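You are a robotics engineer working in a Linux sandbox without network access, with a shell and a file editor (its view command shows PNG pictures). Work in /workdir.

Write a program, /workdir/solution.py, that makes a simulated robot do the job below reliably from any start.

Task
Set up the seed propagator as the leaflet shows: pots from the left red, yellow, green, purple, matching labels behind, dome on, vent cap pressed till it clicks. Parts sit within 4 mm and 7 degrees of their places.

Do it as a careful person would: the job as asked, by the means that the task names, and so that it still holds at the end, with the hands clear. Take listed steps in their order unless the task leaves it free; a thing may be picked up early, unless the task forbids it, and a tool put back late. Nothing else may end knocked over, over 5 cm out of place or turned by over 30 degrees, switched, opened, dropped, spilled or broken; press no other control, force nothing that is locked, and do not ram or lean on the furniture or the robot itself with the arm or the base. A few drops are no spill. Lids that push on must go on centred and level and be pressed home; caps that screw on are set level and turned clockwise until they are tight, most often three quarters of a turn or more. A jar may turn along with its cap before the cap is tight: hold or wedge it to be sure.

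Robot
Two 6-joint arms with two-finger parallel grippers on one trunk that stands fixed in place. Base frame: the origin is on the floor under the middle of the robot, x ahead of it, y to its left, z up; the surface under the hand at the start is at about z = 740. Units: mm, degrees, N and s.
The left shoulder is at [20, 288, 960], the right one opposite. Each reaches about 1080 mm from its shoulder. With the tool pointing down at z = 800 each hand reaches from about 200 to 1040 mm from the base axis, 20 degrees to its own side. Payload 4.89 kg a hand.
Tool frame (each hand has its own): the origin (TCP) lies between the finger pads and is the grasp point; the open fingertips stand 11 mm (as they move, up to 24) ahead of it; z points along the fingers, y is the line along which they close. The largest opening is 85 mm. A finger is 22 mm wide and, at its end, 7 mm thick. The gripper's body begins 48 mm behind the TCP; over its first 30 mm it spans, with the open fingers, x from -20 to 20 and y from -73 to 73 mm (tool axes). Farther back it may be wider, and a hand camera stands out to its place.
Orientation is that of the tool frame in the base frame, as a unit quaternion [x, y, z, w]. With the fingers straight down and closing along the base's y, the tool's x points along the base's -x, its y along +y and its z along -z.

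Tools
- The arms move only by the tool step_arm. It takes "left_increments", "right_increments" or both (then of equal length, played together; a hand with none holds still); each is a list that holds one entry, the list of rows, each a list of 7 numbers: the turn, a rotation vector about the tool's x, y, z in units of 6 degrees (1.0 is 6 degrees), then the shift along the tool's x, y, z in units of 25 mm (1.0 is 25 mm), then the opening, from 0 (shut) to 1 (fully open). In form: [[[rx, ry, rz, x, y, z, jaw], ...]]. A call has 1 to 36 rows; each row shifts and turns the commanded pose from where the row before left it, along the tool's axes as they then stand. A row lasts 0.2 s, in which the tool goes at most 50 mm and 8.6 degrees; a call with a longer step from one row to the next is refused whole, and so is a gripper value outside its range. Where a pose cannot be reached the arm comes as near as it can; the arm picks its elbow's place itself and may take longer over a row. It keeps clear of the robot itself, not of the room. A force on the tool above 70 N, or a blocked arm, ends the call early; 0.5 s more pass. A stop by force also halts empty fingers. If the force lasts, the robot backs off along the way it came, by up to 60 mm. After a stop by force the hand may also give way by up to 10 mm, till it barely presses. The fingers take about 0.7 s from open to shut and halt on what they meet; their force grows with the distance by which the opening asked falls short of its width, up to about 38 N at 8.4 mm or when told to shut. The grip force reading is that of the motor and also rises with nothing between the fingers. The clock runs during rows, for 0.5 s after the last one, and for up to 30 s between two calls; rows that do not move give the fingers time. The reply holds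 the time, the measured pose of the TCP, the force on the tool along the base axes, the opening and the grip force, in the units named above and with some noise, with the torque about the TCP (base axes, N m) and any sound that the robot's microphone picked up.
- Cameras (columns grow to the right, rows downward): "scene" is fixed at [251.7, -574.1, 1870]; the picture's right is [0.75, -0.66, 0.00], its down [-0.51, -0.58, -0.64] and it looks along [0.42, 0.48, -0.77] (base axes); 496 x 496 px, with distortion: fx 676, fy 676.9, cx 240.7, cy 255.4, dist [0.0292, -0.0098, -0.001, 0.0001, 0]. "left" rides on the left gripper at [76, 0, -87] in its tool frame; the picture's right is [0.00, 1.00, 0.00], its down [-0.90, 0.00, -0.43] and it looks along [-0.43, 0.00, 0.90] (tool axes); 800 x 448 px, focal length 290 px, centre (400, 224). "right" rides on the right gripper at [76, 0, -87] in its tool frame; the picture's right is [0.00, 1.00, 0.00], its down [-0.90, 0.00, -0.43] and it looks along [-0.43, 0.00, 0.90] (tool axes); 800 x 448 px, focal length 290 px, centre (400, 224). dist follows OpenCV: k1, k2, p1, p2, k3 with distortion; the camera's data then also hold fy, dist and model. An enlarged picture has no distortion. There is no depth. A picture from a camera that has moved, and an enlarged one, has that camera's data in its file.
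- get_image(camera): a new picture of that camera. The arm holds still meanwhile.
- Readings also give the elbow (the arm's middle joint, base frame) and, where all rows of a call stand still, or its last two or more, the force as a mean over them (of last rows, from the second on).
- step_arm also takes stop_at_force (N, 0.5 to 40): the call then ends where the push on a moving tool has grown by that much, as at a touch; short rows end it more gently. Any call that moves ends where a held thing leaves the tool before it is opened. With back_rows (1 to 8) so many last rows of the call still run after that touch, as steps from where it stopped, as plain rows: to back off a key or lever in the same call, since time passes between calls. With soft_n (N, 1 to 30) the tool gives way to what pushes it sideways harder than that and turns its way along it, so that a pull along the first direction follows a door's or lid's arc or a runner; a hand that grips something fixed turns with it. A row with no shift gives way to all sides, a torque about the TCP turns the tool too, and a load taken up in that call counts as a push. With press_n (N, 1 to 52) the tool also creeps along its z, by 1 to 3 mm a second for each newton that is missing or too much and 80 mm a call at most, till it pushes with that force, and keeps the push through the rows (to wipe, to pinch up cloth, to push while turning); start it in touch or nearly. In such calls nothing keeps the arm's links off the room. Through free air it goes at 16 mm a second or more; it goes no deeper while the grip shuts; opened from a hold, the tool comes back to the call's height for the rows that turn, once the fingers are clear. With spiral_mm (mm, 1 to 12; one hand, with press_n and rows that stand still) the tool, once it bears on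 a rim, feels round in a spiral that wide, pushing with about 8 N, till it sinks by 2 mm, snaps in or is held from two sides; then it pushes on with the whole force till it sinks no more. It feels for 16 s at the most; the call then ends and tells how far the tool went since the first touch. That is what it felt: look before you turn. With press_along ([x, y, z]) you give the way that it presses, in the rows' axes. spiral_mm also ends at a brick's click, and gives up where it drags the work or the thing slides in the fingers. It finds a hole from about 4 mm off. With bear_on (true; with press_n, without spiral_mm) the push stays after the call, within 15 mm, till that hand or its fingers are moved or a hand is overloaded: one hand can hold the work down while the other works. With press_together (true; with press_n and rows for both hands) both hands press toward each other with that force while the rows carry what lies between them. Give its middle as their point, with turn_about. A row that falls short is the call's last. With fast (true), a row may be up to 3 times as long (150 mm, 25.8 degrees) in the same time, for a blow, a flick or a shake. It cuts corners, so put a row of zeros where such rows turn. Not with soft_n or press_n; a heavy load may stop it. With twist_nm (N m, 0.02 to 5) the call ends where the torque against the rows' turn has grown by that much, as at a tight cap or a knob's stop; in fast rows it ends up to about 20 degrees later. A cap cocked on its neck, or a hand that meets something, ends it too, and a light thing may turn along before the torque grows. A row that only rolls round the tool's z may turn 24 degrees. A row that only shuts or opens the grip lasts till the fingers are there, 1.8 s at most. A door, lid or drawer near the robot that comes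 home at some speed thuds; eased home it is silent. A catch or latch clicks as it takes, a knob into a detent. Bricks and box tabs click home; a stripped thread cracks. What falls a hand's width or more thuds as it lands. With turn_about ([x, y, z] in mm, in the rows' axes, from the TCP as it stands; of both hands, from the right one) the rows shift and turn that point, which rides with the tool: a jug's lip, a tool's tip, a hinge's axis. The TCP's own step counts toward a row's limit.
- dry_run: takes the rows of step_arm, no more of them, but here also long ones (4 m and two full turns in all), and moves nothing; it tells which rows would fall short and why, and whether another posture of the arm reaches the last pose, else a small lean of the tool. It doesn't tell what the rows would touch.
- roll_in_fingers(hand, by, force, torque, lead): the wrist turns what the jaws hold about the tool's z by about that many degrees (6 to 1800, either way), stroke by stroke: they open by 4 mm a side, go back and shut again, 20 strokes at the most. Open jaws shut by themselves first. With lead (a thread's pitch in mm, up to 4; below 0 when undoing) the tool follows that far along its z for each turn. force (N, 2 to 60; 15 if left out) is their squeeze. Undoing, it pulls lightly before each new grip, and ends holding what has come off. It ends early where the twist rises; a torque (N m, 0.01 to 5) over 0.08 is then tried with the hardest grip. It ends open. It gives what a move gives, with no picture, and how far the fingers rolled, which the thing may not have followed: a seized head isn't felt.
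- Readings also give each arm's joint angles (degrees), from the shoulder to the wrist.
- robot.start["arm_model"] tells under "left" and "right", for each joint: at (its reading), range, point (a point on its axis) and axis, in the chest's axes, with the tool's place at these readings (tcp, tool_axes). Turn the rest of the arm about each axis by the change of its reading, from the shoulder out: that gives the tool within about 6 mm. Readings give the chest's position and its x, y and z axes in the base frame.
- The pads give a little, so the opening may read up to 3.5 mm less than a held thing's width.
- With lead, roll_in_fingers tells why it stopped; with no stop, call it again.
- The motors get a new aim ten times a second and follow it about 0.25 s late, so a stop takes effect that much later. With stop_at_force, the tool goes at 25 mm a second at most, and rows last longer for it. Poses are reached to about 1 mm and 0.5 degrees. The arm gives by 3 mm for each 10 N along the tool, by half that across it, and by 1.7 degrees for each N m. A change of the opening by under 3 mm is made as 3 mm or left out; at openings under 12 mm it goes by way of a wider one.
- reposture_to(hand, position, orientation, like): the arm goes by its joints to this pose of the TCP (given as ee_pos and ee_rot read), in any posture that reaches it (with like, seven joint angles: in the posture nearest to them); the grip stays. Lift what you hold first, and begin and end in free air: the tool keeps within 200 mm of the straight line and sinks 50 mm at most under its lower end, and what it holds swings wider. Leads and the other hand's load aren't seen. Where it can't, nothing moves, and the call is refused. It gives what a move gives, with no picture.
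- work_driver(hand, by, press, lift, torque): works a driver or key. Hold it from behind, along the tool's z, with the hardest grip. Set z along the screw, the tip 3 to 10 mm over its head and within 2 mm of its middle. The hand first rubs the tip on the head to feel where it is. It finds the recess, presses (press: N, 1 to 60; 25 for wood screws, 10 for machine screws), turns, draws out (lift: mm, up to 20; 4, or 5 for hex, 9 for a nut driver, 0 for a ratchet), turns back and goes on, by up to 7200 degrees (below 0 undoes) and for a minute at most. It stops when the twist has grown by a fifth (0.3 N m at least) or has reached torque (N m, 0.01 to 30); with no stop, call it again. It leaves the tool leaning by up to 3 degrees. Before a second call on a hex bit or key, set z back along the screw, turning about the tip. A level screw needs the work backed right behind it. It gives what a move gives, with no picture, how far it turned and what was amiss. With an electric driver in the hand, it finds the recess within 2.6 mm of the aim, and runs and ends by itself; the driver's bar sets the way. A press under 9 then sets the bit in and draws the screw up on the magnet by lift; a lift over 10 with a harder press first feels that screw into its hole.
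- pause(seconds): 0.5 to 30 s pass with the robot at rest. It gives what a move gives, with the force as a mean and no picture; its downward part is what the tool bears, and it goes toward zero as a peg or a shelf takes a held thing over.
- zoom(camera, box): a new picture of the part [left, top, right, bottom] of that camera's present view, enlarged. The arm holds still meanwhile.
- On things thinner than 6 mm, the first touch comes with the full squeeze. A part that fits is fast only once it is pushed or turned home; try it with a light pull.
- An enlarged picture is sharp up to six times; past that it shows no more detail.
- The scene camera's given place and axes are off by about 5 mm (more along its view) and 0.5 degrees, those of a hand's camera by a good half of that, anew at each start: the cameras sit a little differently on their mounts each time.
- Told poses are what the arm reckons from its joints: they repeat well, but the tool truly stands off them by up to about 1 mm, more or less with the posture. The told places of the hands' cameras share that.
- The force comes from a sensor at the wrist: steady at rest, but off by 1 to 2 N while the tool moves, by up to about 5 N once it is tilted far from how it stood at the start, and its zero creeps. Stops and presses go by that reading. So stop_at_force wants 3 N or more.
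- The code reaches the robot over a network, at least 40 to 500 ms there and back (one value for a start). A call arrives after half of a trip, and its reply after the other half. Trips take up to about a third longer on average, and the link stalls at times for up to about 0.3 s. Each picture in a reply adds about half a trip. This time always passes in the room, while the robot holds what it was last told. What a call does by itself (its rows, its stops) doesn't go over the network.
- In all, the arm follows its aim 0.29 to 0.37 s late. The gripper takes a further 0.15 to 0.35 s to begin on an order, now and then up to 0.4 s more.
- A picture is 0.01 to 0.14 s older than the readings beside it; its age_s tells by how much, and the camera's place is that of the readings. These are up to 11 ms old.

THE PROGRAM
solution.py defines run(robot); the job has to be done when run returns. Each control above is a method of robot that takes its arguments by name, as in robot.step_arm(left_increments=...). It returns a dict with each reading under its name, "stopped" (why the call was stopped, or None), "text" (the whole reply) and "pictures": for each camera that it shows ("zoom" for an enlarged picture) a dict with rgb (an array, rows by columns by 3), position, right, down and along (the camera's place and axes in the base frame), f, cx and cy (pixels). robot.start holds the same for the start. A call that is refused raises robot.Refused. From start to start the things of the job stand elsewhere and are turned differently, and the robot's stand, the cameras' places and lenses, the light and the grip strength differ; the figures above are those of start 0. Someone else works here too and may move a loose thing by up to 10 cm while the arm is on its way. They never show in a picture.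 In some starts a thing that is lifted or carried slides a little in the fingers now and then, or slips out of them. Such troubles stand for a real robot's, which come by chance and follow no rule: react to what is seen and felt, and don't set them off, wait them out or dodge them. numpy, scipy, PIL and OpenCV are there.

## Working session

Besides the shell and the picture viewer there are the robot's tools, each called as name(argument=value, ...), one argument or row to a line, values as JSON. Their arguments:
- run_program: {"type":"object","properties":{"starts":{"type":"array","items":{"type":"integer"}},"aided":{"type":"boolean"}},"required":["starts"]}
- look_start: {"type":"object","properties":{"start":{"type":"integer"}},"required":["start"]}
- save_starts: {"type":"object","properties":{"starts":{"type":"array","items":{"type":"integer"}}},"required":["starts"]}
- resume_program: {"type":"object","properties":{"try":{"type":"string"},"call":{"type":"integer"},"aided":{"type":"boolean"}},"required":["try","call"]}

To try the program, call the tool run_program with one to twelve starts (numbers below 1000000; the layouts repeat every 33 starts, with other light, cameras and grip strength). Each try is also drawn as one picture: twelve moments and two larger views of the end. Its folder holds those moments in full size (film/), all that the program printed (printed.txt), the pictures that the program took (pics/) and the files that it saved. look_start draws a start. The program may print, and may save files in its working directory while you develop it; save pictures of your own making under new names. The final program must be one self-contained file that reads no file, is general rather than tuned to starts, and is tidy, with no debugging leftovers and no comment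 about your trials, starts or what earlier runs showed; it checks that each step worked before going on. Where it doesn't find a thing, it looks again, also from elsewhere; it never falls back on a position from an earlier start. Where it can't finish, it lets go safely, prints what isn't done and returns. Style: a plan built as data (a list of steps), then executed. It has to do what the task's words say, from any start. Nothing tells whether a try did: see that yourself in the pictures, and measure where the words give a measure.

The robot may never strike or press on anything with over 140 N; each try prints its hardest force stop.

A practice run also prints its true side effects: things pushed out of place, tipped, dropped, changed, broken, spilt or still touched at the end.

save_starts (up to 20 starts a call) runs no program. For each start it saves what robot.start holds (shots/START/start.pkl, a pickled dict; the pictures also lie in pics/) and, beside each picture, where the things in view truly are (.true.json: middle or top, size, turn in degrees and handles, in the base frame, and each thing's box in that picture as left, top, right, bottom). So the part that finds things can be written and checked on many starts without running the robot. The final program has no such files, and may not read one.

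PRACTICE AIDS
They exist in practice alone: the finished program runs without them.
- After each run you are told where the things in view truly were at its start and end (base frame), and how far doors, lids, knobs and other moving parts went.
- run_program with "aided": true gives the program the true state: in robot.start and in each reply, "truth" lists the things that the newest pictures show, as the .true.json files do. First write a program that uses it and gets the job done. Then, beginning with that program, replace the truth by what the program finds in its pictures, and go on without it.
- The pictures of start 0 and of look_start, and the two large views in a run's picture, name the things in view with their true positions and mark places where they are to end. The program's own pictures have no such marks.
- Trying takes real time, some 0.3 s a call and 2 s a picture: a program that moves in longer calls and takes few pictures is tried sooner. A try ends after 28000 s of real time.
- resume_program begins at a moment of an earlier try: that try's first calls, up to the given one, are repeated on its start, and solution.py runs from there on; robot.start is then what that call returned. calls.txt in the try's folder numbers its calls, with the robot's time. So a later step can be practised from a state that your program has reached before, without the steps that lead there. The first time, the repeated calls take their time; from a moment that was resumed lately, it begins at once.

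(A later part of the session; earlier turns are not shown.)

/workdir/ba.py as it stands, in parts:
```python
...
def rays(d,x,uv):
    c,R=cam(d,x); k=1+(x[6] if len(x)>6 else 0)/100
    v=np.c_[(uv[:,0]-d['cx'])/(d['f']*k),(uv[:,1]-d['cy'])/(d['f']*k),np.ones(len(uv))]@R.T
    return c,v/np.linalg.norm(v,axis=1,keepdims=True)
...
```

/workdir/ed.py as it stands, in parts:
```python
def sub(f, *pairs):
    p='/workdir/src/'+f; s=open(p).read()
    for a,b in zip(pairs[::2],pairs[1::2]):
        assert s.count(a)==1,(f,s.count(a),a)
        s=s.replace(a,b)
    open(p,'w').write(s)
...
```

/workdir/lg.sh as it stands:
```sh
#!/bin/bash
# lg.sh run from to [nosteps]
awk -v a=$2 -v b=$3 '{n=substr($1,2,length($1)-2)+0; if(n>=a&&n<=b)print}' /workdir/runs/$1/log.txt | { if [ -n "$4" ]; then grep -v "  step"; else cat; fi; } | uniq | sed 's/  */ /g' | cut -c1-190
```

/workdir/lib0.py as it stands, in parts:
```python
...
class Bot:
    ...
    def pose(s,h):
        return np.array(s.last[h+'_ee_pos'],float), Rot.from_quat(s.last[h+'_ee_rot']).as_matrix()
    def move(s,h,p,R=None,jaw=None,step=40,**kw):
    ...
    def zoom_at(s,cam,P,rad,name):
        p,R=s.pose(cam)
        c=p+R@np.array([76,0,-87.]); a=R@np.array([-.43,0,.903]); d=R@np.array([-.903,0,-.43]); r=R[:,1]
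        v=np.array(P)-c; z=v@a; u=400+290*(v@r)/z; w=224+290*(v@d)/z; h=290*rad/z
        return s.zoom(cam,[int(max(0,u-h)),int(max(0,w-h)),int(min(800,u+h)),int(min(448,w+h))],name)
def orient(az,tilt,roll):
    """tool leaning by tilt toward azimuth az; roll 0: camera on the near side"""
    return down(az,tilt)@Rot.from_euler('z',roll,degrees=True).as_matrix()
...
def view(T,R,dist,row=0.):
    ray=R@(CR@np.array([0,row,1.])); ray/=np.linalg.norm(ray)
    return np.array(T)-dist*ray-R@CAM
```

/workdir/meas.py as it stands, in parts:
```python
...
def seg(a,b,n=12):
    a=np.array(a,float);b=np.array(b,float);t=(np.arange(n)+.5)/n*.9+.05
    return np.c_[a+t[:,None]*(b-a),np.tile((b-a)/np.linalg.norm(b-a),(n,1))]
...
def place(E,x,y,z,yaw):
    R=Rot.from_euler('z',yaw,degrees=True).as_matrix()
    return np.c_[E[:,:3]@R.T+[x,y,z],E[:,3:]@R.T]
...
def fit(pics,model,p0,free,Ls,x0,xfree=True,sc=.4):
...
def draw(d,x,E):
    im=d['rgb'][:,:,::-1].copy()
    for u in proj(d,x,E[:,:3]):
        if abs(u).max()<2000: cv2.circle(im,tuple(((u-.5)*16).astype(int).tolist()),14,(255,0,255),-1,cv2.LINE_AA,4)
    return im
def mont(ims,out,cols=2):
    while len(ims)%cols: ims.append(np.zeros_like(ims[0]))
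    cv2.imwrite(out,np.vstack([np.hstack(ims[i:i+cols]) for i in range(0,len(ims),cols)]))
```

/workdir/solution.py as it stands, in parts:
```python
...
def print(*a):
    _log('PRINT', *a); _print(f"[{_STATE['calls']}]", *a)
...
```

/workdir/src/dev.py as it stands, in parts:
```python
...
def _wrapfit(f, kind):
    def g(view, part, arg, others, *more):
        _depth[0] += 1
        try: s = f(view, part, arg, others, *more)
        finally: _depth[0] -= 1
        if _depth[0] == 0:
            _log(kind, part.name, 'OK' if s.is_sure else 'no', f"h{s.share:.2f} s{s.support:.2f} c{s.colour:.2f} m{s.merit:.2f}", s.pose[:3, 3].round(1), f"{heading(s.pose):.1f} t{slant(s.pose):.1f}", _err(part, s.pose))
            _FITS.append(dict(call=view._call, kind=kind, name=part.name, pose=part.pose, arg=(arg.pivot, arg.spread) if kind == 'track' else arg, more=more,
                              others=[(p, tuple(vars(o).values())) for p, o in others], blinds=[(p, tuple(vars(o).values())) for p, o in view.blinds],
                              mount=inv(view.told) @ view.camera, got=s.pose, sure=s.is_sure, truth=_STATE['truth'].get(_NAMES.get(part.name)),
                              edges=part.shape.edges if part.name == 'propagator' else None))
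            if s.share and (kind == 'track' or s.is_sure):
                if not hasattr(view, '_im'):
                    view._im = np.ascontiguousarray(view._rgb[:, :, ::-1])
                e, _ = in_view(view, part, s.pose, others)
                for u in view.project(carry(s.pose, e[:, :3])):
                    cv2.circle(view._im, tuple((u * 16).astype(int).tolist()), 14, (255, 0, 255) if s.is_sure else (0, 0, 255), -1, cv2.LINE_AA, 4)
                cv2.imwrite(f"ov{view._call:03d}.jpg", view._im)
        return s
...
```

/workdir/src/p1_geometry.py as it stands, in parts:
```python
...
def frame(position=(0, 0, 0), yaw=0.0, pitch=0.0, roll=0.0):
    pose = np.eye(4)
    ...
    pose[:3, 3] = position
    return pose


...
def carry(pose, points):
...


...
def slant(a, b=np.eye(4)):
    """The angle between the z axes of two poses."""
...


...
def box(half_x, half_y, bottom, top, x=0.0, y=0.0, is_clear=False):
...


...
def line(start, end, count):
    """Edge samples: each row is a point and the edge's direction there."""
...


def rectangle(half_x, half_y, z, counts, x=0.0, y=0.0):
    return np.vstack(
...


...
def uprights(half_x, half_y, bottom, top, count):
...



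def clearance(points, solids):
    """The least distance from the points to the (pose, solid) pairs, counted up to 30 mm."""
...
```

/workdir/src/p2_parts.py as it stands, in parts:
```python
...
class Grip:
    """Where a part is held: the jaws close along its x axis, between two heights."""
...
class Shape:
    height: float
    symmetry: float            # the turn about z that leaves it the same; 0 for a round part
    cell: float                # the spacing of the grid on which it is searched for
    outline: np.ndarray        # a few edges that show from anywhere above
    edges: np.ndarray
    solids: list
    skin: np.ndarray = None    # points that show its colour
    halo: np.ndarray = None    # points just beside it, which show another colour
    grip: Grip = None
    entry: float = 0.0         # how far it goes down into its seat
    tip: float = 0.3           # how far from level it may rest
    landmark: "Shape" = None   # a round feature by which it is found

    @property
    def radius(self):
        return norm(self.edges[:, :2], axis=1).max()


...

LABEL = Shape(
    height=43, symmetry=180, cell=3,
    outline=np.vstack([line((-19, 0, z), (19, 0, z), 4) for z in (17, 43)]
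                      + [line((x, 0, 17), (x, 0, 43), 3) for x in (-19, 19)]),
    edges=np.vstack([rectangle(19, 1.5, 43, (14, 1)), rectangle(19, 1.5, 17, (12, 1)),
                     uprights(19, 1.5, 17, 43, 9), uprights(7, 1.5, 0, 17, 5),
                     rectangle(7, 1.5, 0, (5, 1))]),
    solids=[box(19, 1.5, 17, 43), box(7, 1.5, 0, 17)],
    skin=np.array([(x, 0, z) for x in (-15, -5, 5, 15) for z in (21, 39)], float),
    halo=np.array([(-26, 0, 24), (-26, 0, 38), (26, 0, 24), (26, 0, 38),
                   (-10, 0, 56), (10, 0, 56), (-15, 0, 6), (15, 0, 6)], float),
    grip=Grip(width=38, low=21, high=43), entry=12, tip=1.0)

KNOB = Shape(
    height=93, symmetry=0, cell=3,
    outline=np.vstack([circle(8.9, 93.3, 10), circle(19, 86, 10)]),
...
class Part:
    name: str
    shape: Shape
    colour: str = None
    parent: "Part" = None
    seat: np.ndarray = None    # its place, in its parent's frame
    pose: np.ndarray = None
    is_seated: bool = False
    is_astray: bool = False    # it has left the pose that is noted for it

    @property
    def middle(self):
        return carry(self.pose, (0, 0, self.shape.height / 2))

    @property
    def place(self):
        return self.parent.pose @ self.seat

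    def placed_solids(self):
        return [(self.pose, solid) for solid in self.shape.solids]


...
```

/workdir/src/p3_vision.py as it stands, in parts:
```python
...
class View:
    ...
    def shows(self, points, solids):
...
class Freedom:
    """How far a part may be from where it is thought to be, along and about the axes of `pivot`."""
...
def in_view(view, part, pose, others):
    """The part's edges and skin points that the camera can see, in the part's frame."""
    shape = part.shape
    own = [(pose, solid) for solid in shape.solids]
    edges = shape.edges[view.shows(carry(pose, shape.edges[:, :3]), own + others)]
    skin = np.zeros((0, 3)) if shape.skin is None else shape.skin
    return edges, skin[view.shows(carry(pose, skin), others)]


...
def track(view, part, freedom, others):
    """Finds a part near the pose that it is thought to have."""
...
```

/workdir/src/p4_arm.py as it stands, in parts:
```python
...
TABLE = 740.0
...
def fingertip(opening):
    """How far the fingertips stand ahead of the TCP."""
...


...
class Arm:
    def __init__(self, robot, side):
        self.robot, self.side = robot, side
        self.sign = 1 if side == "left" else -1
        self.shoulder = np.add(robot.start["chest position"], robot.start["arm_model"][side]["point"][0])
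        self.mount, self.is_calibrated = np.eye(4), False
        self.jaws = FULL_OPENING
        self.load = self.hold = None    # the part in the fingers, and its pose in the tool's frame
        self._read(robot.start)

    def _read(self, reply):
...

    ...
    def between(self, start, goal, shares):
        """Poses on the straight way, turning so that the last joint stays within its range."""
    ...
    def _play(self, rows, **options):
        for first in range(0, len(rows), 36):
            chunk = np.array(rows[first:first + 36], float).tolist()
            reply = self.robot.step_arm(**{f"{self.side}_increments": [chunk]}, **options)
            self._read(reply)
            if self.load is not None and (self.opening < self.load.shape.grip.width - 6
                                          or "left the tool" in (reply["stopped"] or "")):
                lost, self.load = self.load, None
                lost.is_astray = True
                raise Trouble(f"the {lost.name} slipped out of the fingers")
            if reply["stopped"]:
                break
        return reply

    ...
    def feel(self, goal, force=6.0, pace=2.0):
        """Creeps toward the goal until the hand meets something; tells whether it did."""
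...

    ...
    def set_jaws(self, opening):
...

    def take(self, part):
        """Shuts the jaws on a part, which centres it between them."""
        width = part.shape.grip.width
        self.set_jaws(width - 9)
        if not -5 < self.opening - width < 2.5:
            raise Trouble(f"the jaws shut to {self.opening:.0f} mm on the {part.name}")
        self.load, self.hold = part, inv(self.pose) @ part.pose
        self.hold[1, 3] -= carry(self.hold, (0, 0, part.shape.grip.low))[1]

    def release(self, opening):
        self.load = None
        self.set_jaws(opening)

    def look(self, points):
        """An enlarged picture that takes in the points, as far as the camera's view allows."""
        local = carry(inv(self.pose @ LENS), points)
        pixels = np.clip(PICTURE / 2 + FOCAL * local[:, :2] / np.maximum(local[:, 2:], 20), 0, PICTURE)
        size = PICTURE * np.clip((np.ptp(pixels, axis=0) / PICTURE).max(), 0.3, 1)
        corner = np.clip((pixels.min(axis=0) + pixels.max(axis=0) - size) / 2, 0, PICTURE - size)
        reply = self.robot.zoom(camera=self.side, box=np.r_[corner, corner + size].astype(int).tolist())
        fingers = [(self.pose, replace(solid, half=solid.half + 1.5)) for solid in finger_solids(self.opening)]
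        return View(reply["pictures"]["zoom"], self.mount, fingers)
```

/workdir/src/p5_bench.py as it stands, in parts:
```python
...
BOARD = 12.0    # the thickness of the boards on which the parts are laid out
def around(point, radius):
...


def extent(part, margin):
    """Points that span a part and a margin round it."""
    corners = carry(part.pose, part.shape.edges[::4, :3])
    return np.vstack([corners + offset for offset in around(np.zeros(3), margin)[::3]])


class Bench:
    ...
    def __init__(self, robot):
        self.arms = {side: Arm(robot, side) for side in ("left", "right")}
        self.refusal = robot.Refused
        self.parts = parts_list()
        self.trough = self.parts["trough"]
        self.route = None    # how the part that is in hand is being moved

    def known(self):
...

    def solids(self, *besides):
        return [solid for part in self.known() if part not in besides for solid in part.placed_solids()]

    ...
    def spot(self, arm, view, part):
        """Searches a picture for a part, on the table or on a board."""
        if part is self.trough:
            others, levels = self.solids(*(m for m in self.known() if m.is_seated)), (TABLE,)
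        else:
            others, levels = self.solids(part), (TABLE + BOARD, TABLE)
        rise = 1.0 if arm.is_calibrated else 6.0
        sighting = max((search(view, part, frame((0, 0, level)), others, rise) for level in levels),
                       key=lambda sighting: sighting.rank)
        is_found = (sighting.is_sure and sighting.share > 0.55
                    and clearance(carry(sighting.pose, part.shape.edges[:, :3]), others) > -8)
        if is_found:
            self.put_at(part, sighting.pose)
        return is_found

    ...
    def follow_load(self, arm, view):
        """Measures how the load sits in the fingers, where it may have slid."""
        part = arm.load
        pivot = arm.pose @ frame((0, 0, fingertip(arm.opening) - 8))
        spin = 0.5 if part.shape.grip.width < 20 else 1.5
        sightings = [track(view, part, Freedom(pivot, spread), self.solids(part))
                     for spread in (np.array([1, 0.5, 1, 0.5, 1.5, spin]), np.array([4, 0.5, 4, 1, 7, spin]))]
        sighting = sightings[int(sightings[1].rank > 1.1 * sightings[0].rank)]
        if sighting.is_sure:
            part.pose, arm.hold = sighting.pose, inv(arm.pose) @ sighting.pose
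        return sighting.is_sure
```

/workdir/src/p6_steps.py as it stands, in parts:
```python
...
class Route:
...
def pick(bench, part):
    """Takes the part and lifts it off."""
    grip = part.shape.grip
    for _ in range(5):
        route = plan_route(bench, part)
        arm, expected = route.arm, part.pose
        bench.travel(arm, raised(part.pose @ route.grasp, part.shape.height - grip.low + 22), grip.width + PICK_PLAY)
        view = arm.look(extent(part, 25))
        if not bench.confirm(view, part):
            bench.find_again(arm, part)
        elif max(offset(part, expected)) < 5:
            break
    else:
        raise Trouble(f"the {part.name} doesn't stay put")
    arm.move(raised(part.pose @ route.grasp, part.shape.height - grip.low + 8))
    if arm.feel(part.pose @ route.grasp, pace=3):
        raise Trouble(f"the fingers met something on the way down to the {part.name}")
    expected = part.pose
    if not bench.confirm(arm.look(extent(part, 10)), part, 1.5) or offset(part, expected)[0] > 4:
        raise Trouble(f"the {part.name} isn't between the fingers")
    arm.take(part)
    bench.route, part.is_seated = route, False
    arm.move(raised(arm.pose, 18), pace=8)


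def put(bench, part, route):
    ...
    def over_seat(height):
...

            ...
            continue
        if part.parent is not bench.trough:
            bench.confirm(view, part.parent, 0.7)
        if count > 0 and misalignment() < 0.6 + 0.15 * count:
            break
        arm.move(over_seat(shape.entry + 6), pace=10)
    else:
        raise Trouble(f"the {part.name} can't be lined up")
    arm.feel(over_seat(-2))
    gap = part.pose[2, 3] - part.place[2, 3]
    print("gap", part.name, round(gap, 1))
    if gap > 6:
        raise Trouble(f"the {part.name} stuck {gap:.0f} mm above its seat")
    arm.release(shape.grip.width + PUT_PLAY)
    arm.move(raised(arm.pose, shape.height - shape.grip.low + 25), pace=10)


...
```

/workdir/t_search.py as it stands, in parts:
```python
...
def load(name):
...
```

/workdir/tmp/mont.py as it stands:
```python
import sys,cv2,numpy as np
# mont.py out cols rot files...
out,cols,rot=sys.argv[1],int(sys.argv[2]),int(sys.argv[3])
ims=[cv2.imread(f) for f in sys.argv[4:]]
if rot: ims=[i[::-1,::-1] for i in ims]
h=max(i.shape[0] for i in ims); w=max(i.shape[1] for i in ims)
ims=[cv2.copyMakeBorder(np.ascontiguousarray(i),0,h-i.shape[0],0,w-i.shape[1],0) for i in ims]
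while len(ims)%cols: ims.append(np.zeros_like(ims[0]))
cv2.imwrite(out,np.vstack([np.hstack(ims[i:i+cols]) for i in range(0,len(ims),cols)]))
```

run_program(
  starts=[31],
  aided=true,
)

```text
start 31: the program ran to its end; ended at 391 s after 194 calls; force stops 0; side effects: sp eggplant label is still touched; picture: runs/010_start31/film.png
truly, at the start (base frame, mm): stoneware trough middle [802.0, 140.0, 766.0], turned -90.0 degrees; pot plate middle [817.0, 376.0, 769.0], turned 0.0 degrees; clear dome middle [817.0, 504.0, 798.0], turned 0.0 degrees; red seedling pot middle [792.0, -163.0, 778.0], turned -90.0 degrees; tomato label middle [857.0, -77.0, 773.0], turned -90.0 degrees; yellow seedling pot middle [705.0, -77.0, 778.0], turned -90.0 degrees; pepper label middle [899.0, -163.0, 773.0], turned -90.0 degrees; green seedling pot middle [792.0, -77.0, 778.0], turned -90.0 degrees; basil label middle [857.0, -163.0, 773.0], turned -90.0 degrees; purple seedling pot middle [705.0, -163.0, 778.0], turned -90.0 degrees; eggplant label middle [899.0, -77.0, 773.0], turned -90.0 degrees; vent cap middle [945.0, -120.0, 760.0], turned -90.0 degrees; seedling board middle [817.0, -120.0, 753.0], turned -90.0 degrees
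truly, at the end (base frame, mm): stoneware trough middle [802.0, 140.0, 766.0], turned -90.0 degrees; pot plate middle [802.0, 140.0, 795.0], turned -90.0 degrees; clear dome middle [817.0, 504.0, 798.0], turned 0.0 degrees; red seedling pot middle [791.0, 251.0, 775.0], turned -9.0 degrees; tomato label middle [834.0, 251.0, 798.0], turned -92.0 degrees; yellow seedling pot middle [792.0, 185.0, 775.0], turned -99.0 degrees; pepper label middle [899.0, -163.0, 773.0], turned -90.0 degrees; green seedling pot middle [793.0, 95.0, 775.0], turned -70.0 degrees; basil label middle [857.0, -163.0, 773.0], turned -90.0 degrees; purple seedling pot middle [793.0, 29.0, 775.0], turned -50.0 degrees; eggplant label middle [832.0, 250.0, 843.0], turned -89.0 degrees; vent cap middle [945.0, -120.0, 760.0], turned -90.0 degrees; dome board middle [817.0, 440.0, 746.0], turned -90.0 degrees; propagator leaflet middle [1082.0, 140.0, 873.0], turned -90.0 degrees; seedling board middle [817.0, -120.0, 753.0], turned -90.0 degrees
[58] gap plate -0.1
[61] seat plate [ 0.3  0.5 37.8] 0.1
[74] gap red pot 0.1
[77] seat red pot [-111.5   -9.6  -29. ] 0.1
[93] gap yellow pot 0.2
[96] seat yellow pot [-44.9 -10.1 -28.7] 0.1
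[112] gap green pot -0.1
[115] seat green pot [ 44.7  -9.2 -29. ] 0.3
[129] gap purple pot -0.4
[132] seat purple pot [110.8  -9.6 -29.3] 0.4
[146] gap red label 10.2
[146] Trying to stick the red label in: the red label stuck 10 mm above its seat.
[164] gap red label 4.4
[167] Trying to stick the red label in: the red label doesn't show in its place.
[188] Trying to stick the red label in: the red label doesn't show in the fingers.
[190] Trying to stick the red label in: the red label doesn't show in the fingers.
[192] Trying to stick the red label in: the red label doesn't show in the fingers.
[194] Trying to stick the red label in: the red label doesn't show in the fingers.
[194] Not done: stick the red label in; stick the yellow label in; stick the green label in; stick the purple label in; put the dome on; set the vent cap on; press the vent cap home; take the hands away
calls 194 cpu 80
```

```bash
cd /workdir && ./lg.sh 010_start31 132 172 | grep -v "propagator OK\|plate OK" | cut -c1-150 | awk '!s[substr($0,1,22)]++'; R=runs/010_start31; python3 tmp/mont.py tmp/a.png 2 0 $R/ov13[5-9].jpg $R/ov14[3-5].jpg $R/ov167.jpg; ls $R/ov13[3-9].jpg $R/ov14*.jpg | xargs -n1 basename | tr '\n' ' '
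```

```text
[132] track purple pot OK h0.65 s1.00 c1.00 m0.81 [794.2 29. 750.4] 40.5 t0.2 ERR [ 1.1 -0. 1.9] 0.0 tilt 0.2/0
[132] PRINT seat purple pot [110.8 -9.6 -29.3] 0.4
[132] route red label left lean 14 yaw 1 turn 0
[133] step right 16 [478.7, -399.8, 1048.0] F [0.1, 0.5, 0.1] w 85.1 t 296.1 
[134] step left 18 [853.7, -77.6, 840.0] F [0.2, 0.4, 0.0] w 50.2 t 300.6 
[135] track red label OK h0.71 s0.76 c0.91 m0.62 [855.5 -78.1 750.6] -90.2 t2.2 ERR [-0.6 -1. -0.9] -0.2 tilt 2.2/0
[136] step left 1 [854.1, -77.6, 825.8] F [-0.5, 0.3, -0.5] w 50.2 t 302.2 
[137] step left 11 {'stop_at_force': 6.0} [854.9, -77.9, 795.4] F [0.1, 0.0, -0.2] w 50.2 t 305.2 
[138] track red label OK h0.72 s0.66 c0.97 m0.56 [854.8 -77.9 750.8] -90.0 t3.4 ERR [-0.9 -0.9 -0.8] 0.0 tilt 3.4/0
[139] step left 1 [854.9, -77.9, 795.3] F [-0.1, 0.4, 0.0] w 38.0 t 307.1 
[140] step left 6 [854.5, -77.8, 813.4] F [-0.1, 0.3, 0.2] w 38.0 t 309.1 
[141] step left 6 [854.6, -77.9, 853.4] F [0.2, -0.3, 0.2] w 38.0 t 311.4 
[142] step left 15 [830.7, 251.3, 864.3] F [0.7, 0.2, 0.0] w 38.0 t 315.2 
[143] track red label OK h0.31 s0.59 c0.99 m0.59 [832.6 250.6 820.2] -89.6 t1.3 ERR [-0.9 -0.3 -1.3] 0.4 tilt 1.3/4
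[144] step left 6 [828.6, 250.3, 843.5] F [0.6, 0.0, -0.1] w 38.0 t 318.2 
[145] track red label OK h0.31 s0.79 c1.00 m0.57 [832.7 249.8 799.5] -89.8 t0.1 ERR [-0.3 -0.1 -1. ] -0.8 tilt 0.1/7
[146] step left 10 {'stop_at_force': 6.0} [828.2, 250.3, 835.9] F [-0.6, 0.2, 0.2] w 38.0 t 321.2 stopped in row 7 (left hand): TOUCH 
[146] PRINT gap red label 10.2
[146] PRINT Trying to stick the red label in: the red label stuck 10 mm above its seat.
[147] step left 6 [828.5, 250.2, 855.9] F [0.4, 0.2, -0.4] w 38.0 t 323.2 
[148] step left 1 [827.6, 250.7, 862.8] F [-0.2, 0.2, 0.5] w 38.0 t 324.2 
[149] track red label OK h0.31 s0.67 c1.00 m0.57 [831.6 250.1 819. ] -90.1 t0.1 ERR [-1.3 -0.9 -1.5] -1.1 tilt 0.1/7
[150] step left 5 [826.8, 250.8, 843.2] F [0.4, 0.1, 0.1] w 38.0 t 327.0 
[151] track red label OK h0.31 s0.74 c1.00 m0.58 [831.8 250.3 800.1] -89.7 t1.5 ERR [-0.6 -0.7 -1.4] -0.7 tilt 1.5/11
[152] step left 1 [826.1, 250.1, 843.1] F [-0.3, 0.3, -0.4] w 38.0 t 328.9 
[153] track red label OK h0.31 s0.62 c0.99 m0.57 [832. 249.4 800.2] -90.2 t0.6 ERR [-0.8 -0.5 -1.3] -1.2 tilt 0.6/12
[154] step left 1 [824.6, 250.9, 842.1] F [0.3, -0.3, -0.3] w 38.0 t 330.8 
[155] track red label OK h0.31 s0.56 c0.99 m0.49 [833.2 250.6 800. ] -89.8 t0.4 ERR [ 0.1 -0.3 -0.5] -0.8 tilt 0.4/17
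[156] step left 5 [821.8, 250.6, 840.7] F [-0.3, -0.2, -0.3] w 38.0 t 333.5 
[157] track red label OK h0.31 s0.51 c0.95 m0.50 [833.3 250.5 799.9] -89.9 t0.4 ERR [ 0.3 -0.6 -0.6] -0.9 tilt 0.4/25
[158] step left 1 [821.1, 250.3, 843.1] F [0.3, 0.1, -0.7] w 38.0 t 335.4 
[159] track red label OK h0.32 s0.62 c0.97 m0.52 [831.9 249.4 800.5] -90.2 t0.4 ERR [ 1. -0.4 -1. ] -1.2 tilt 0.4/20
[160] step left 1 [823.8, 250.8, 843.3] F [-0.6, 0.1, -0.9] w 38.0 t 337.3 
[161] track red label OK h0.32 s0.65 c0.98 m0.56 [832.8 250.2 799.6] -89.4 t0.6 ERR [ 2. -0.8 -1.9] -0.4 tilt 0.6/15
[162] step left 1 [822.9, 250.8, 843.1] F [0.1, -0.3, -0.4] w 38.0 t 339.3 
[163] track red label OK h0.31 s0.59 c0.97 m0.49 [833.2 250.5 801. ] -90.3 t0.7 ERR [ 0.9 -0.6 -1.5] -1.3 tilt 0.7/19
[164] step left 11 {'stop_at_force': 6.0} [823.6, 250.6, 828.8] F [2.6, 0.8, 0.4] w 38.0 t 342.9 stopped in row 10 (left hand): TOUCH 
[164] PRINT gap red label 4.4
[165] step left 1 [822.5, 250.9, 828.8] F [-0.6, 0.4, 0.6] w 43.9 t 344.8 
[166] step left 8 [822.6, 251.0, 875.6] F [-0.4, 0.1, -0.7] w 43.9 t 347.2 
[167] track red label no h0.52 s0.23 c0.50 m0.15 [831.5 250.5 779.6] -90.1 t0.4 ERR [-2.5 -0.6 3.1] 1.9 tilt 0.4/59
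[167] PRINT Trying to stick the red label in: the red label doesn't show in its place.
[168] step left 1 [822.6, 251.0, 875.5] F [-0.3, 0.4, -0.6] w 50.2 t 349.1 
[168] route red label left lean 1 yaw 0 turn 0
[169] step left 8 [832.7, 249.9, 873.7] F [-0.1, -0.2, 0.9] w 50.2 t 351.6 
[170] track red label no h0.56 s0.47 c0.58 m0.24 [828.4 250.2 784.4] -90.1 t0.7 ERR [-5.9 -0.8 7.9] 1.9 tilt 0.7/59
[171] step left 7 [808.0, 250.4, 1049.4] F [0.5, 0.9, 0.5] w 85.1 t 354.4 
[172] search red label OK h0.36 s0.58 c0.56 m0.26 [784.7 275. 752. ] 27.8 t0.2 ERR [-49.3 23.9 -24.5] -60.2 tilt 0.2/59
ov135.jpg ov138.jpg ov143.jpg ov145.jpg ov149.jpg 
```

View /workdir/tmp/a.png

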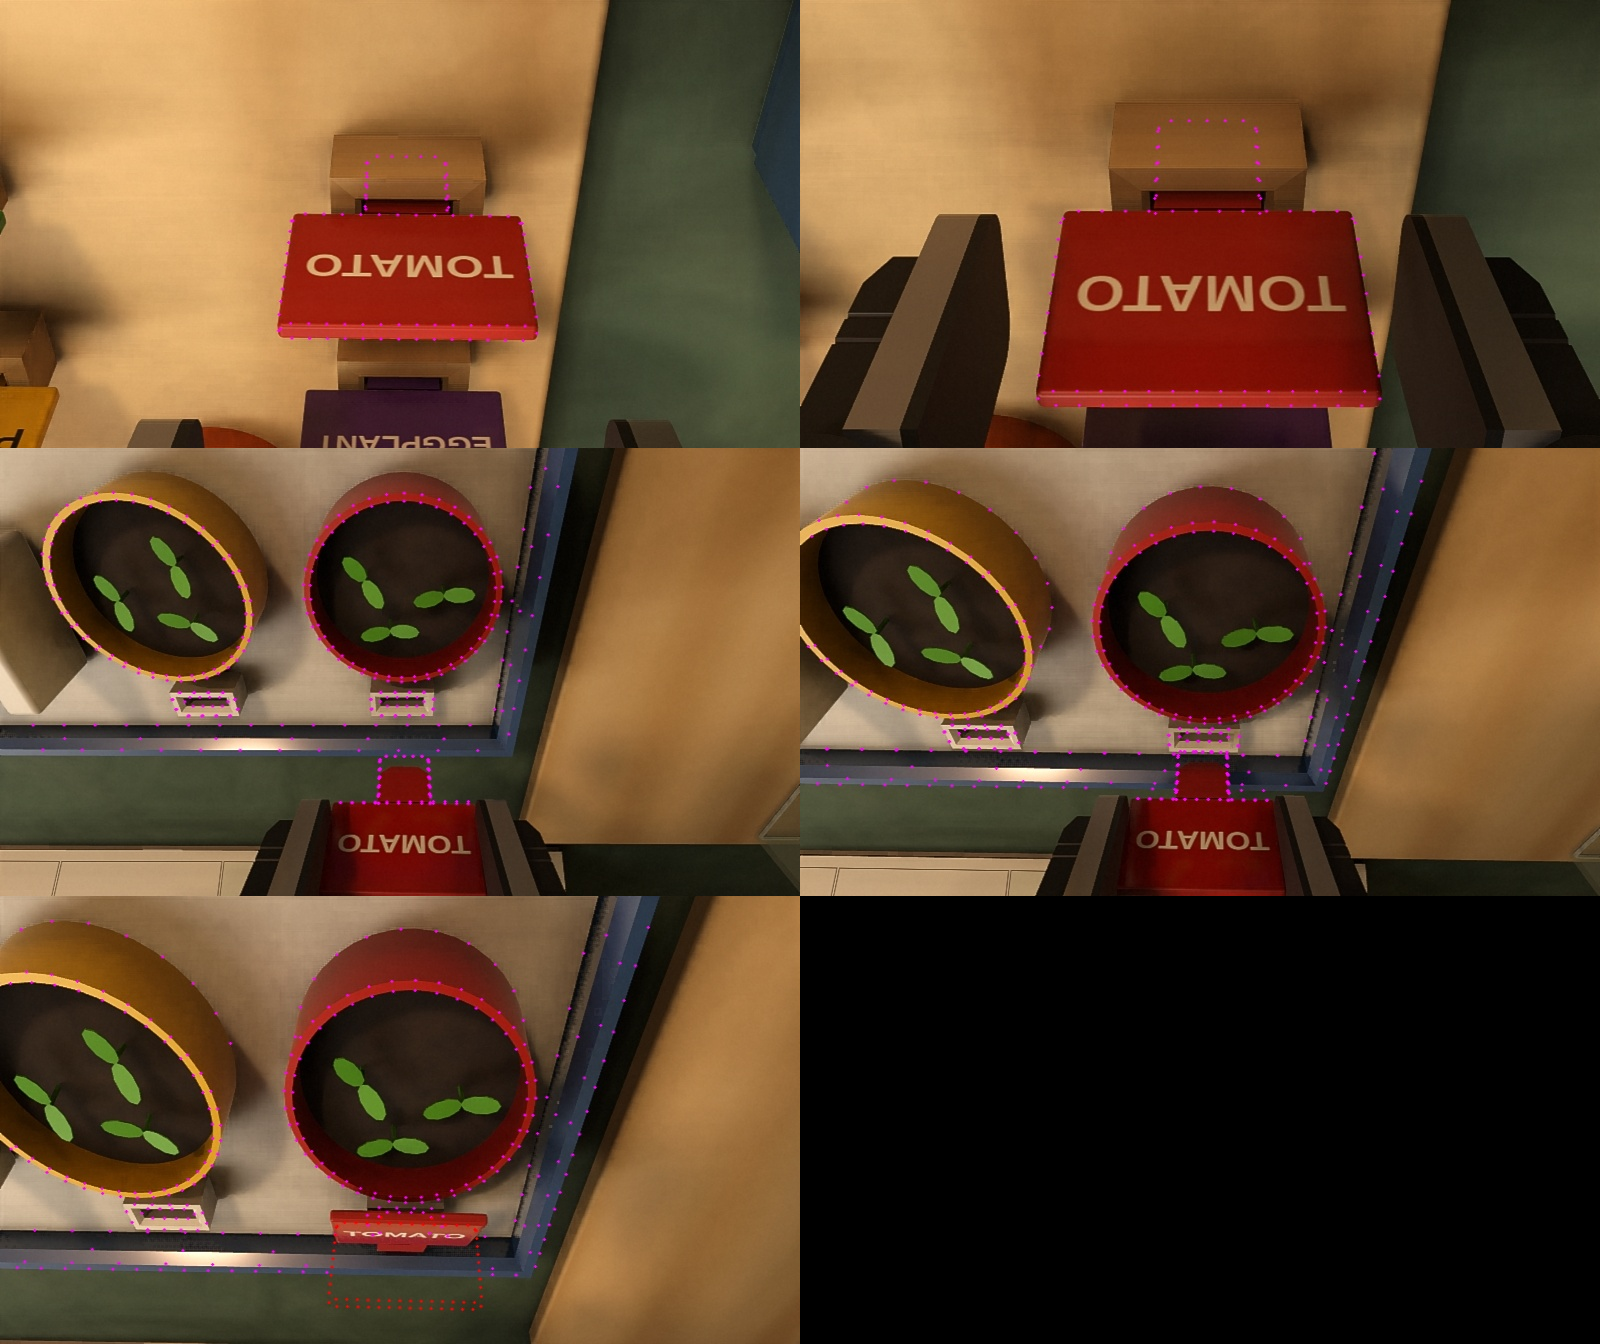

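```bash
cd /workdir && cat lib0.py > solution.py && cat >> solution.py <<'EOF'
def run(robot):
    b=Bot(robot); b.jaw['left']=29/85
    p,R=b.pose('left')
    b.move('left',[740,-40,930],R,step=25)
    p,R=b.pose('left'); c=p+[2,0,-22]
    r=b.zoom_at('left',c,30,'own'); T=[t for t in r['truth'] if t['name']=='tomato label']; print(T)
    for i,(az,tilt) in enumerate([(90,55),(45,50)]):
        Q=orient(az,tilt,0)
        b.move('right',view(c,Q,230,0.),Q); b.zoom_at('right',c,35,f'side{i}')
    print(list(robot.start))
EOF
```

```text
(no output)
```

resume_program(
  try="010_start31",
  call=141,
  aided=true,
)

```text
start 31: the program ran to its end; ended at 320 s after 6 calls; force stops 0; side effects: sp tomato label is still touched; picture: runs/011_start31/film.png
truly, at the start (base frame, mm): stoneware trough middle [802.0, 140.0, 766.0], turned -90.0 degrees; pot plate middle [817.0, 376.0, 769.0], turned 0.0 degrees; clear dome middle [817.0, 504.0, 798.0], turned 0.0 degrees; red seedling pot middle [792.0, -163.0, 778.0], turned -90.0 degrees; tomato label middle [857.0, -77.0, 773.0], turned -90.0 degrees; yellow seedling pot middle [705.0, -77.0, 778.0], turned -90.0 degrees; pepper label middle [899.0, -163.0, 773.0], turned -90.0 degrees; green seedling pot middle [792.0, -77.0, 778.0], turned -90.0 degrees; basil label middle [857.0, -163.0, 773.0], turned -90.0 degrees; purple seedling pot middle [705.0, -163.0, 778.0], turned -90.0 degrees; eggplant label middle [899.0, -77.0, 773.0], turned -90.0 degrees; vent cap middle [945.0, -120.0, 760.0], turned -90.0 degrees; seedling board middle [817.0, -120.0, 753.0], turned -90.0 degrees
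truly, at the end (base frame, mm): stoneware trough middle [802.0, 140.0, 766.0], turned -90.0 degrees; pot plate middle [802.0, 140.0, 795.0], turned -90.0 degrees; clear dome middle [817.0, 504.0, 798.0], turned 0.0 degrees; red seedling pot middle [792.0, 251.0, 775.0], turned -10.0 degrees; tomato label middle [742.0, -40.0, 908.0], turned -90.0 degrees; yellow seedling pot middle [792.0, 185.0, 775.0], turned -100.0 degrees; pepper label middle [899.0, -163.0, 773.0], turned -90.0 degrees; green seedling pot middle [793.0, 95.0, 775.0], turned -70.0 degrees; basil label middle [857.0, -163.0, 773.0], turned -90.0 degrees; purple seedling pot middle [793.0, 29.0, 775.0], turned -50.0 degrees; eggplant label middle [899.0, -77.0, 773.0], turned -90.0 degrees; vent cap middle [945.0, -120.0, 760.0], turned -90.0 degrees; seedling board middle [817.0, -120.0, 753.0], turned -90.0 degrees; propagator leaflet middle [1082.0, 140.0, 873.0], turned -90.0 degrees; yellow t-shirt middle [987.0, -335.0, 746.0], its own corners (two of the hem, then the upper outer ends) [[821.0, -459.0, 742.0], [1153.0, -459.0, 742.0], [1055.0, -356.0, 745.0], [918.0, -351.0, 745.0]], the middle of its top edge [987.0, -435.0, 746.0], 51% lying open
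left -> [740. -40. 930.] got [740.1 -40.2 929.7] ang err 0.0 None [] 313.4
own (448, 800, 3) 962.8 None
[{'name': 'tomato label', 'centre': [742.0, -40.0, 908.0], 'size': [38.0, 3.0, 43.0], 'yaw': -90.0, 'tilt': 1, 'foot_top_z': [886.0, 930.0]}]
right -> [ 742.1 -152.1  958.3] got [ 741.8 -151.7  958. ] ang err 0.25 None [] 317.0
side0 (448, 800, 3) 1460.4 None
right -> [ 666.4 -115.9  967.8] got [ 666.3 -116.4  967.8] ang err 0.21 None [] 319.3
side1 (448, 800, 3) 1460.4 None
['stopped', 'text', 'clock', 'left_ee_pos', 'left_ee_rot', 'left_wrist_force', 'left_ft_torque', 'left_width', 'left_gripper_force', 'left_joint angles', 'left_elbow', 'right_ee_pos', 'right_ee_rot', 'right_wrist_force', 'right_ft_torque', 'right_width', 'right_gripper_force', 'right_joint angles', 'right_elbow', "left joints allow a turn about the tool's z of", 'chest position', 'chest axes', 'truth', 'pictures', 'arm_model']
```

```bash
cd /workdir && R=runs/011_start31; python3 tmp/mont.py tmp/a.png 2 0 $R/own.png $R/side0.png $R/side1.png; grep mount runs/010_start31/log.txt | cut -c1-90; cat $R/own.json
```

```text
[17] mount [-0.42 -1.97  7.55] [ 0.03 -0.09 -0.07] misfit 0.27 7 [('plate', 'ERR [-0.9 -1.
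[17] mount [-0.42 -1.96  7.55] [ 0.03 -0.09 -0.07] misfit 0.26 7 [('plate', 'ERR [-0.9 -1.
[34] mount [1.7  1.43 1.91] [-0.21  0.56 -0.12] misfit 0.33 26 [('red pot', 'ERR [ 1.6 -0.
[34] mount [1.62 1.28 1.99] [-0.22  0.57 -0.11] misfit 0.28 27 [('red pot', 'ERR [ 1.6 -0.
{"position": [645.6, -40.6, 997.9], "right": [0.004, 1.0, -0.0031], "down": [0.7882, -0.0012, 0.6154], "along": [0.6154, -0.0049, -0.7882], "f": 962.8, "cx": 400.0, "cy": 83.0, "age_s": 0.031}
```

View /workdir/tmp/a.png

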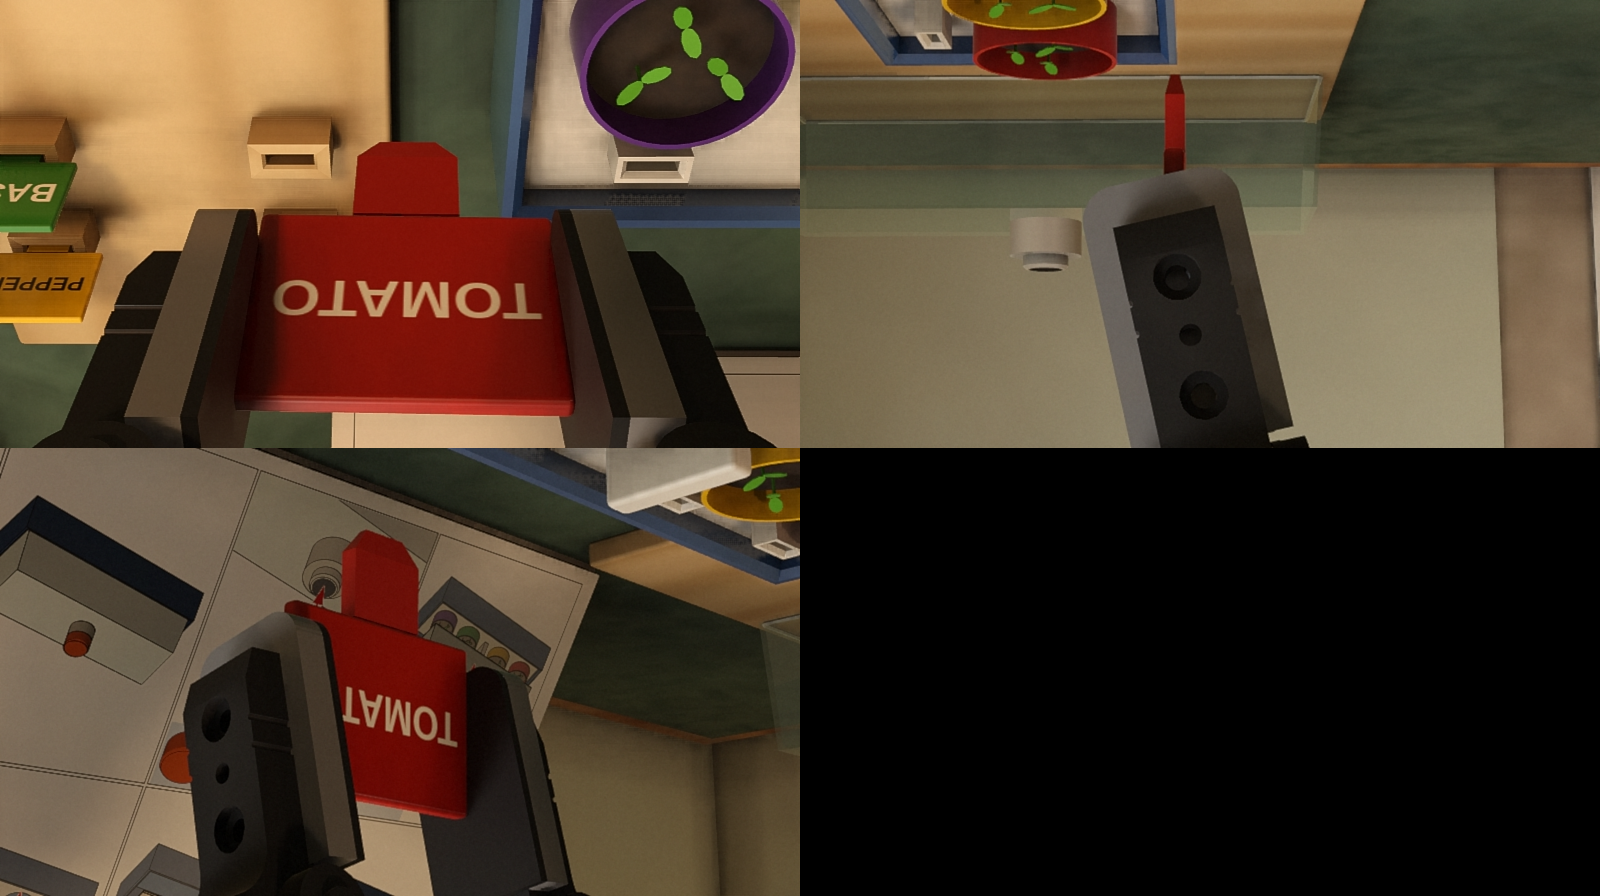

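```bash
cd /workdir && cat > m6.py <<'EOF'
from meas import *
import pickle
rec,F=pickle.load(open('runs/010_start31/rec.pkl','rb'))
def pic(i):
    d=dict(rec[i][2]['pictures']['zoom']); d['rgb']=cv2.imdecode(d['rgb'],1)
    d['R']=np.array([d['right'],d['down'],d['along']]).T; u,_,v=np.linalg.svd(d['R']); d['R']=u@v; return d
x=[-0.42,-1.96,7.55,0.03,-0.09,-0.07]
def face(p,stake=False):
    w,zb,zt,t=p['w'],p['zb'],p['zt'],p['t']
    E=[seg([-w+2,-t,zb],[w-2,-t,zb]) if not stake else np.vstack([seg([-w+2,-t,zb],[-8,-t,zb],6),seg([8,-t,zb],[w-2,-t,zb],6)]),seg([-w+2,t,zt],[w-2,t,zt])]+[seg([s*w,-0.7,zb+2],[s*w,-0.7,zt-2]) for s in(-1,1)]
    if stake:
        E+=[seg([s*p['sw'],-1.5,4],[s*p['sw'],-1.5,15],8) for s in(-1,1)]+[seg([-3,-.5,p['z0']],[3,-.5,p['z0']],8)]
    E=np.vstack(E); R=Rot.from_euler('x',p['pitch'],degrees=True).as_matrix()
    E=np.c_[(E[:,:3]-[0,0,30])@R.T+[0,0,30],E[:,3:]@R.T]
    return place(E,p['x'],p['y'],p['z'],p['yaw'])
p=dict(w=19,zb=17,zt=42.7,t=1.2,x=856.1,y=-78.1,z=751.7,yaw=-90,pitch=0,sw=7,z0=0)
P=[pic(135),pic(138)]
p1,_=fit(P,face,p,['w','zb','zt','y','yaw'],[10,5,3],x,False)
p2,_=fit(P,face,p,['w','zb','x','z','y','yaw'],[10,5,3],x,False)
o=load('runs/011_start31/own')
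q=dict(p2,x=p2['x']-114.8,y=-40.3,z=p2['z']+134.4)
q,_=fit([o],lambda p:face(p,True),q,['x','y','z','yaw','pitch','sw','z0'],[10,5,3],x,False)
q2,_=fit([o],lambda p:face(p,True),dict(q,z0=0),['x','y','z','yaw','pitch','sw'],[10,5,3],x,False)
for uv in [(357,157),(378,143),(436,143),(458,158)]:
    c,r=rays(o,x,np.array([uv],float)); r=r[0]; print((c+r*(q['x']-1-c[0])/r[0]-[q['x'],q['y'],q['z']]).round(1))
mont([draw(P[1],x,face(p2)),draw(o,x,face(q,True))],'tmp/a.png')
EOF
python3 m6.py
```

```text
{'w': (18.96, 0.01), 'zb': (15.51, 0.02), 'zt': (43.14, 0.02), 'y': (-77.91, 0.01), 'yaw': (-90.03, 0.11)} [-0.42 -1.96  7.55  0.03 -0.09 -0.07] [] med 0.17 96
{'w': (19.03, 0.02), 'zb': (14.95, 0.03), 'x': (856.43, 0.07), 'z': (751.9, 0.06), 'y': (-77.91, 0.01), 'yaw': (-89.97, 0.09)} [-0.42 -1.96  7.55  0.03 -0.09 -0.07] [] med 0.14 96
{'x': (742.6, 0.08), 'y': (-41.1, 0.01), 'z': (885.75, 0.07), 'yaw': (-93.28, 0.15), 'pitch': (-2.22, 0.19), 'sw': (7.04, 0.02), 'z0': (0.51, 0.1)} [-0.42 -1.96  7.55  0.03 -0.09 -0.07] [] med 0.39 69
{'x': (742.69, 0.07), 'y': (-41.15, 0.02), 'z': (885.8, 0.06), 'yaw': (-91.99, 0.17), 'pitch': (-1.53, 0.08), 'sw': (7.07, 0.04)} [-0.42 -1.96  7.55  0.03 -0.09 -0.07] [] med 0.34 68
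[-1.  -7.   3.1]
[-1.  -4.1  0.1]
[-1.   4.4  0. ]
[-1.   7.4  3.3]
```

View /workdir/tmp/a.png

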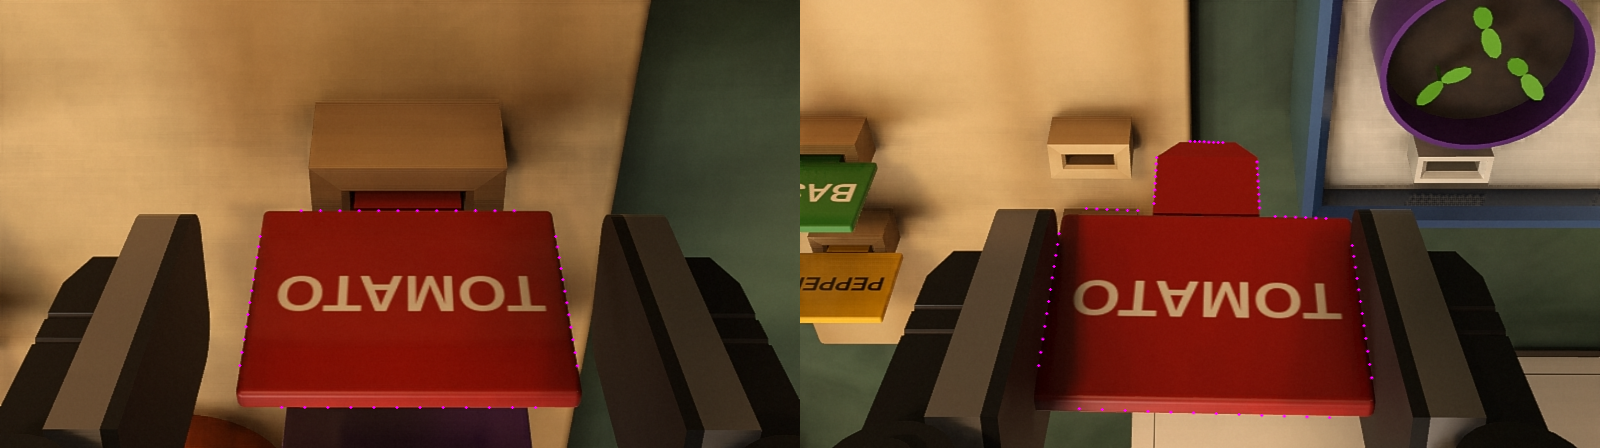

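```bash
cd /workdir && python3 - <<'EOF'
from ed import *
between('p2_parts.py','LABEL = Shape(','KNOB = Shape(','''LABEL = Shape(
    height=43, symmetry=180, cell=3,
    outline=np.vstack([line((-19, 0, z), (19, 0, z), 4) for z in (15, 43)]
                      + [line((x, 0, 15), (x, 0, 43), 3) for x in (-19, 19)]),
    edges=np.vstack([rectangle(19, 1.2, 42.8, (14, 1)), uprights(19, 0.8, 15, 43, 7),
                     rectangle(6, 1.2, 15.1, (6, 0), x=-13), rectangle(6, 1.2, 15.1, (6, 0), x=13),
                     uprights(7, 1.5, 3, 15, 5), rectangle(4, 0.5, 0, (8, 0))]
                    + [line((4 * s, 0, 0), (7 * s, 0, 3), 3) for s in (-1, 1)]),
    solids=[box(19, 1.3, 15.1, 42.8), box(7, 1.5, 3, 15)],
    skin=np.array([(x, 0, z) for x in (-15, -5, 5, 15) for z in (20, 39)], float),
    halo=np.array([(-26, 0, 24), (-26, 0, 38), (26, 0, 24), (26, 0, 38),
                   (-10, 0, 56), (10, 0, 56), (-15, 0, 6), (15, 0, 6)], float),
    grip=Grip(width=38, low=21, high=43), entry=12, tip=0.5, stand=box(12, 6, 0, 13))

''')
sub('p2_parts.py','''    landmark: "Shape" = None   # a round feature by which it is found
''','''    landmark: "Shape" = None   # a round feature by which it is found
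    stand: Solid = None        # the holder that it stands in
''',"    is_astray: bool = False ","    is_held: bool = False\n    is_astray: bool = False ")
sub('p3_vision.py','''    own = [(pose, solid) for solid in shape.solids]
    edges = shape.edges[view.shows(carry(pose, shape.edges[:, :3]), own + others)]
''','''    own = [(pose, solid) for solid in shape.solids]
    if shape.stand is not None and not part.is_held and slant(pose) < 10:
        own.append((pose, shape.stand))
    edges = shape.edges[view.shows(carry(pose, shape.edges[:, :3]), own + others)]
''')
sub('p4_arm.py',"""                lost.is_astray = True
""","""                lost.is_held, lost.is_astray = False, True
""",
"""        self.hold[1, 3] -= carry(self.hold, (0, 0, part.shape.grip.low))[1]
""","""        self.hold[1, 3] -= carry(self.hold, (0, 0, part.shape.grip.low))[1]
        self.usual_hold, part.is_held = self.hold, True
""","""        self.load = None
        self.set_jaws(opening)""","""        self.load.is_held, self.load = False, None
        self.set_jaws(opening)""",
"replace(solid, half=solid.half + 1.5))","replace(solid, half=solid.half + (1, -0.3, 1)))",
"        self._read(robot.start)\n","        self.usual_hold = None          # that pose as it was grasped, or after its last slide\n        self._read(robot.start)\n")
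between('p5_bench.py','        part = arm.load\n        pivot',None,'''        part = replace(arm.load, pose=arm.pose @ arm.usual_hold)
        pivot = arm.pose @ frame((0, 0, fingertip(arm.opening) - 8))
        spin = 0.5 if part.shape.symmetry == 360 else 1.0
        still, slid = (track(view, part, Freedom(pivot, np.array(spread)), self.solids(arm.load))
                       for spread in ((0.7, 0.5, 0.7, 0.5, 1, spin), (4, 0.5, 4, 1, 7, spin)))
        sighting = slid if slid.rank > 1.15 * still.rank else still
        if sighting.is_sure:
            arm.load.pose, arm.hold = sighting.pose, inv(arm.pose) @ sighting.pose
            if sighting is slid:
                arm.usual_hold = arm.hold
        return sighting.is_sure

''')
sub('p5_bench.py','''    corners = carry(part.pose, part.shape.edges[::4, :3])
    return np.vstack([corners + offset for offset in around(np.zeros(3), margin)[::3]])''',
'''    corners = carry(part.pose, part.shape.edges[:, :3])
    return np.vstack([corners + sign * margin * axis for axis in np.eye(3) for sign in (-1, 1)])''',
"        return [solid for part in self.known() if part not in besides for solid in part.placed_solids()]",
"        return self.stands + [solid for part in self.known() if part not in besides and not part.is_astray\n                              for solid in part.placed_solids()]",
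"        self.route = None ","        self.stands = []     # the holders that have been emptied\n        self.route = None ",
'''                    and clearance(carry(sighting.pose, part.shape.edges[:, :3]), others) > -8)
''','''                    and clearance(carry(sighting.pose, part.shape.edges[:, :3]), others) > -8
                    and all(norm(other.middle - replace(part, pose=sighting.pose).middle) > 15
                            for other in self.known() if other is not part and other.shape is part.shape))
''')
sub('p6_steps.py',"    bench.route, part.is_seated = route, False\n","""    if part.shape.stand is not None and abs(part.pose[2, 3] - TABLE - BOARD) < 5:
        bench.stands.append((part.pose, part.shape.stand))
    bench.route, part.is_seated = route, False
""","arm.feel(over_seat(-2))","arm.feel(over_seat(-4))")
sub('dev.py',"name=part.name, pose=part.pose,","name=part.name, held=part.is_held, pose=part.pose,")
EOF
./build.sh
```

```text
1297 solution.py
```

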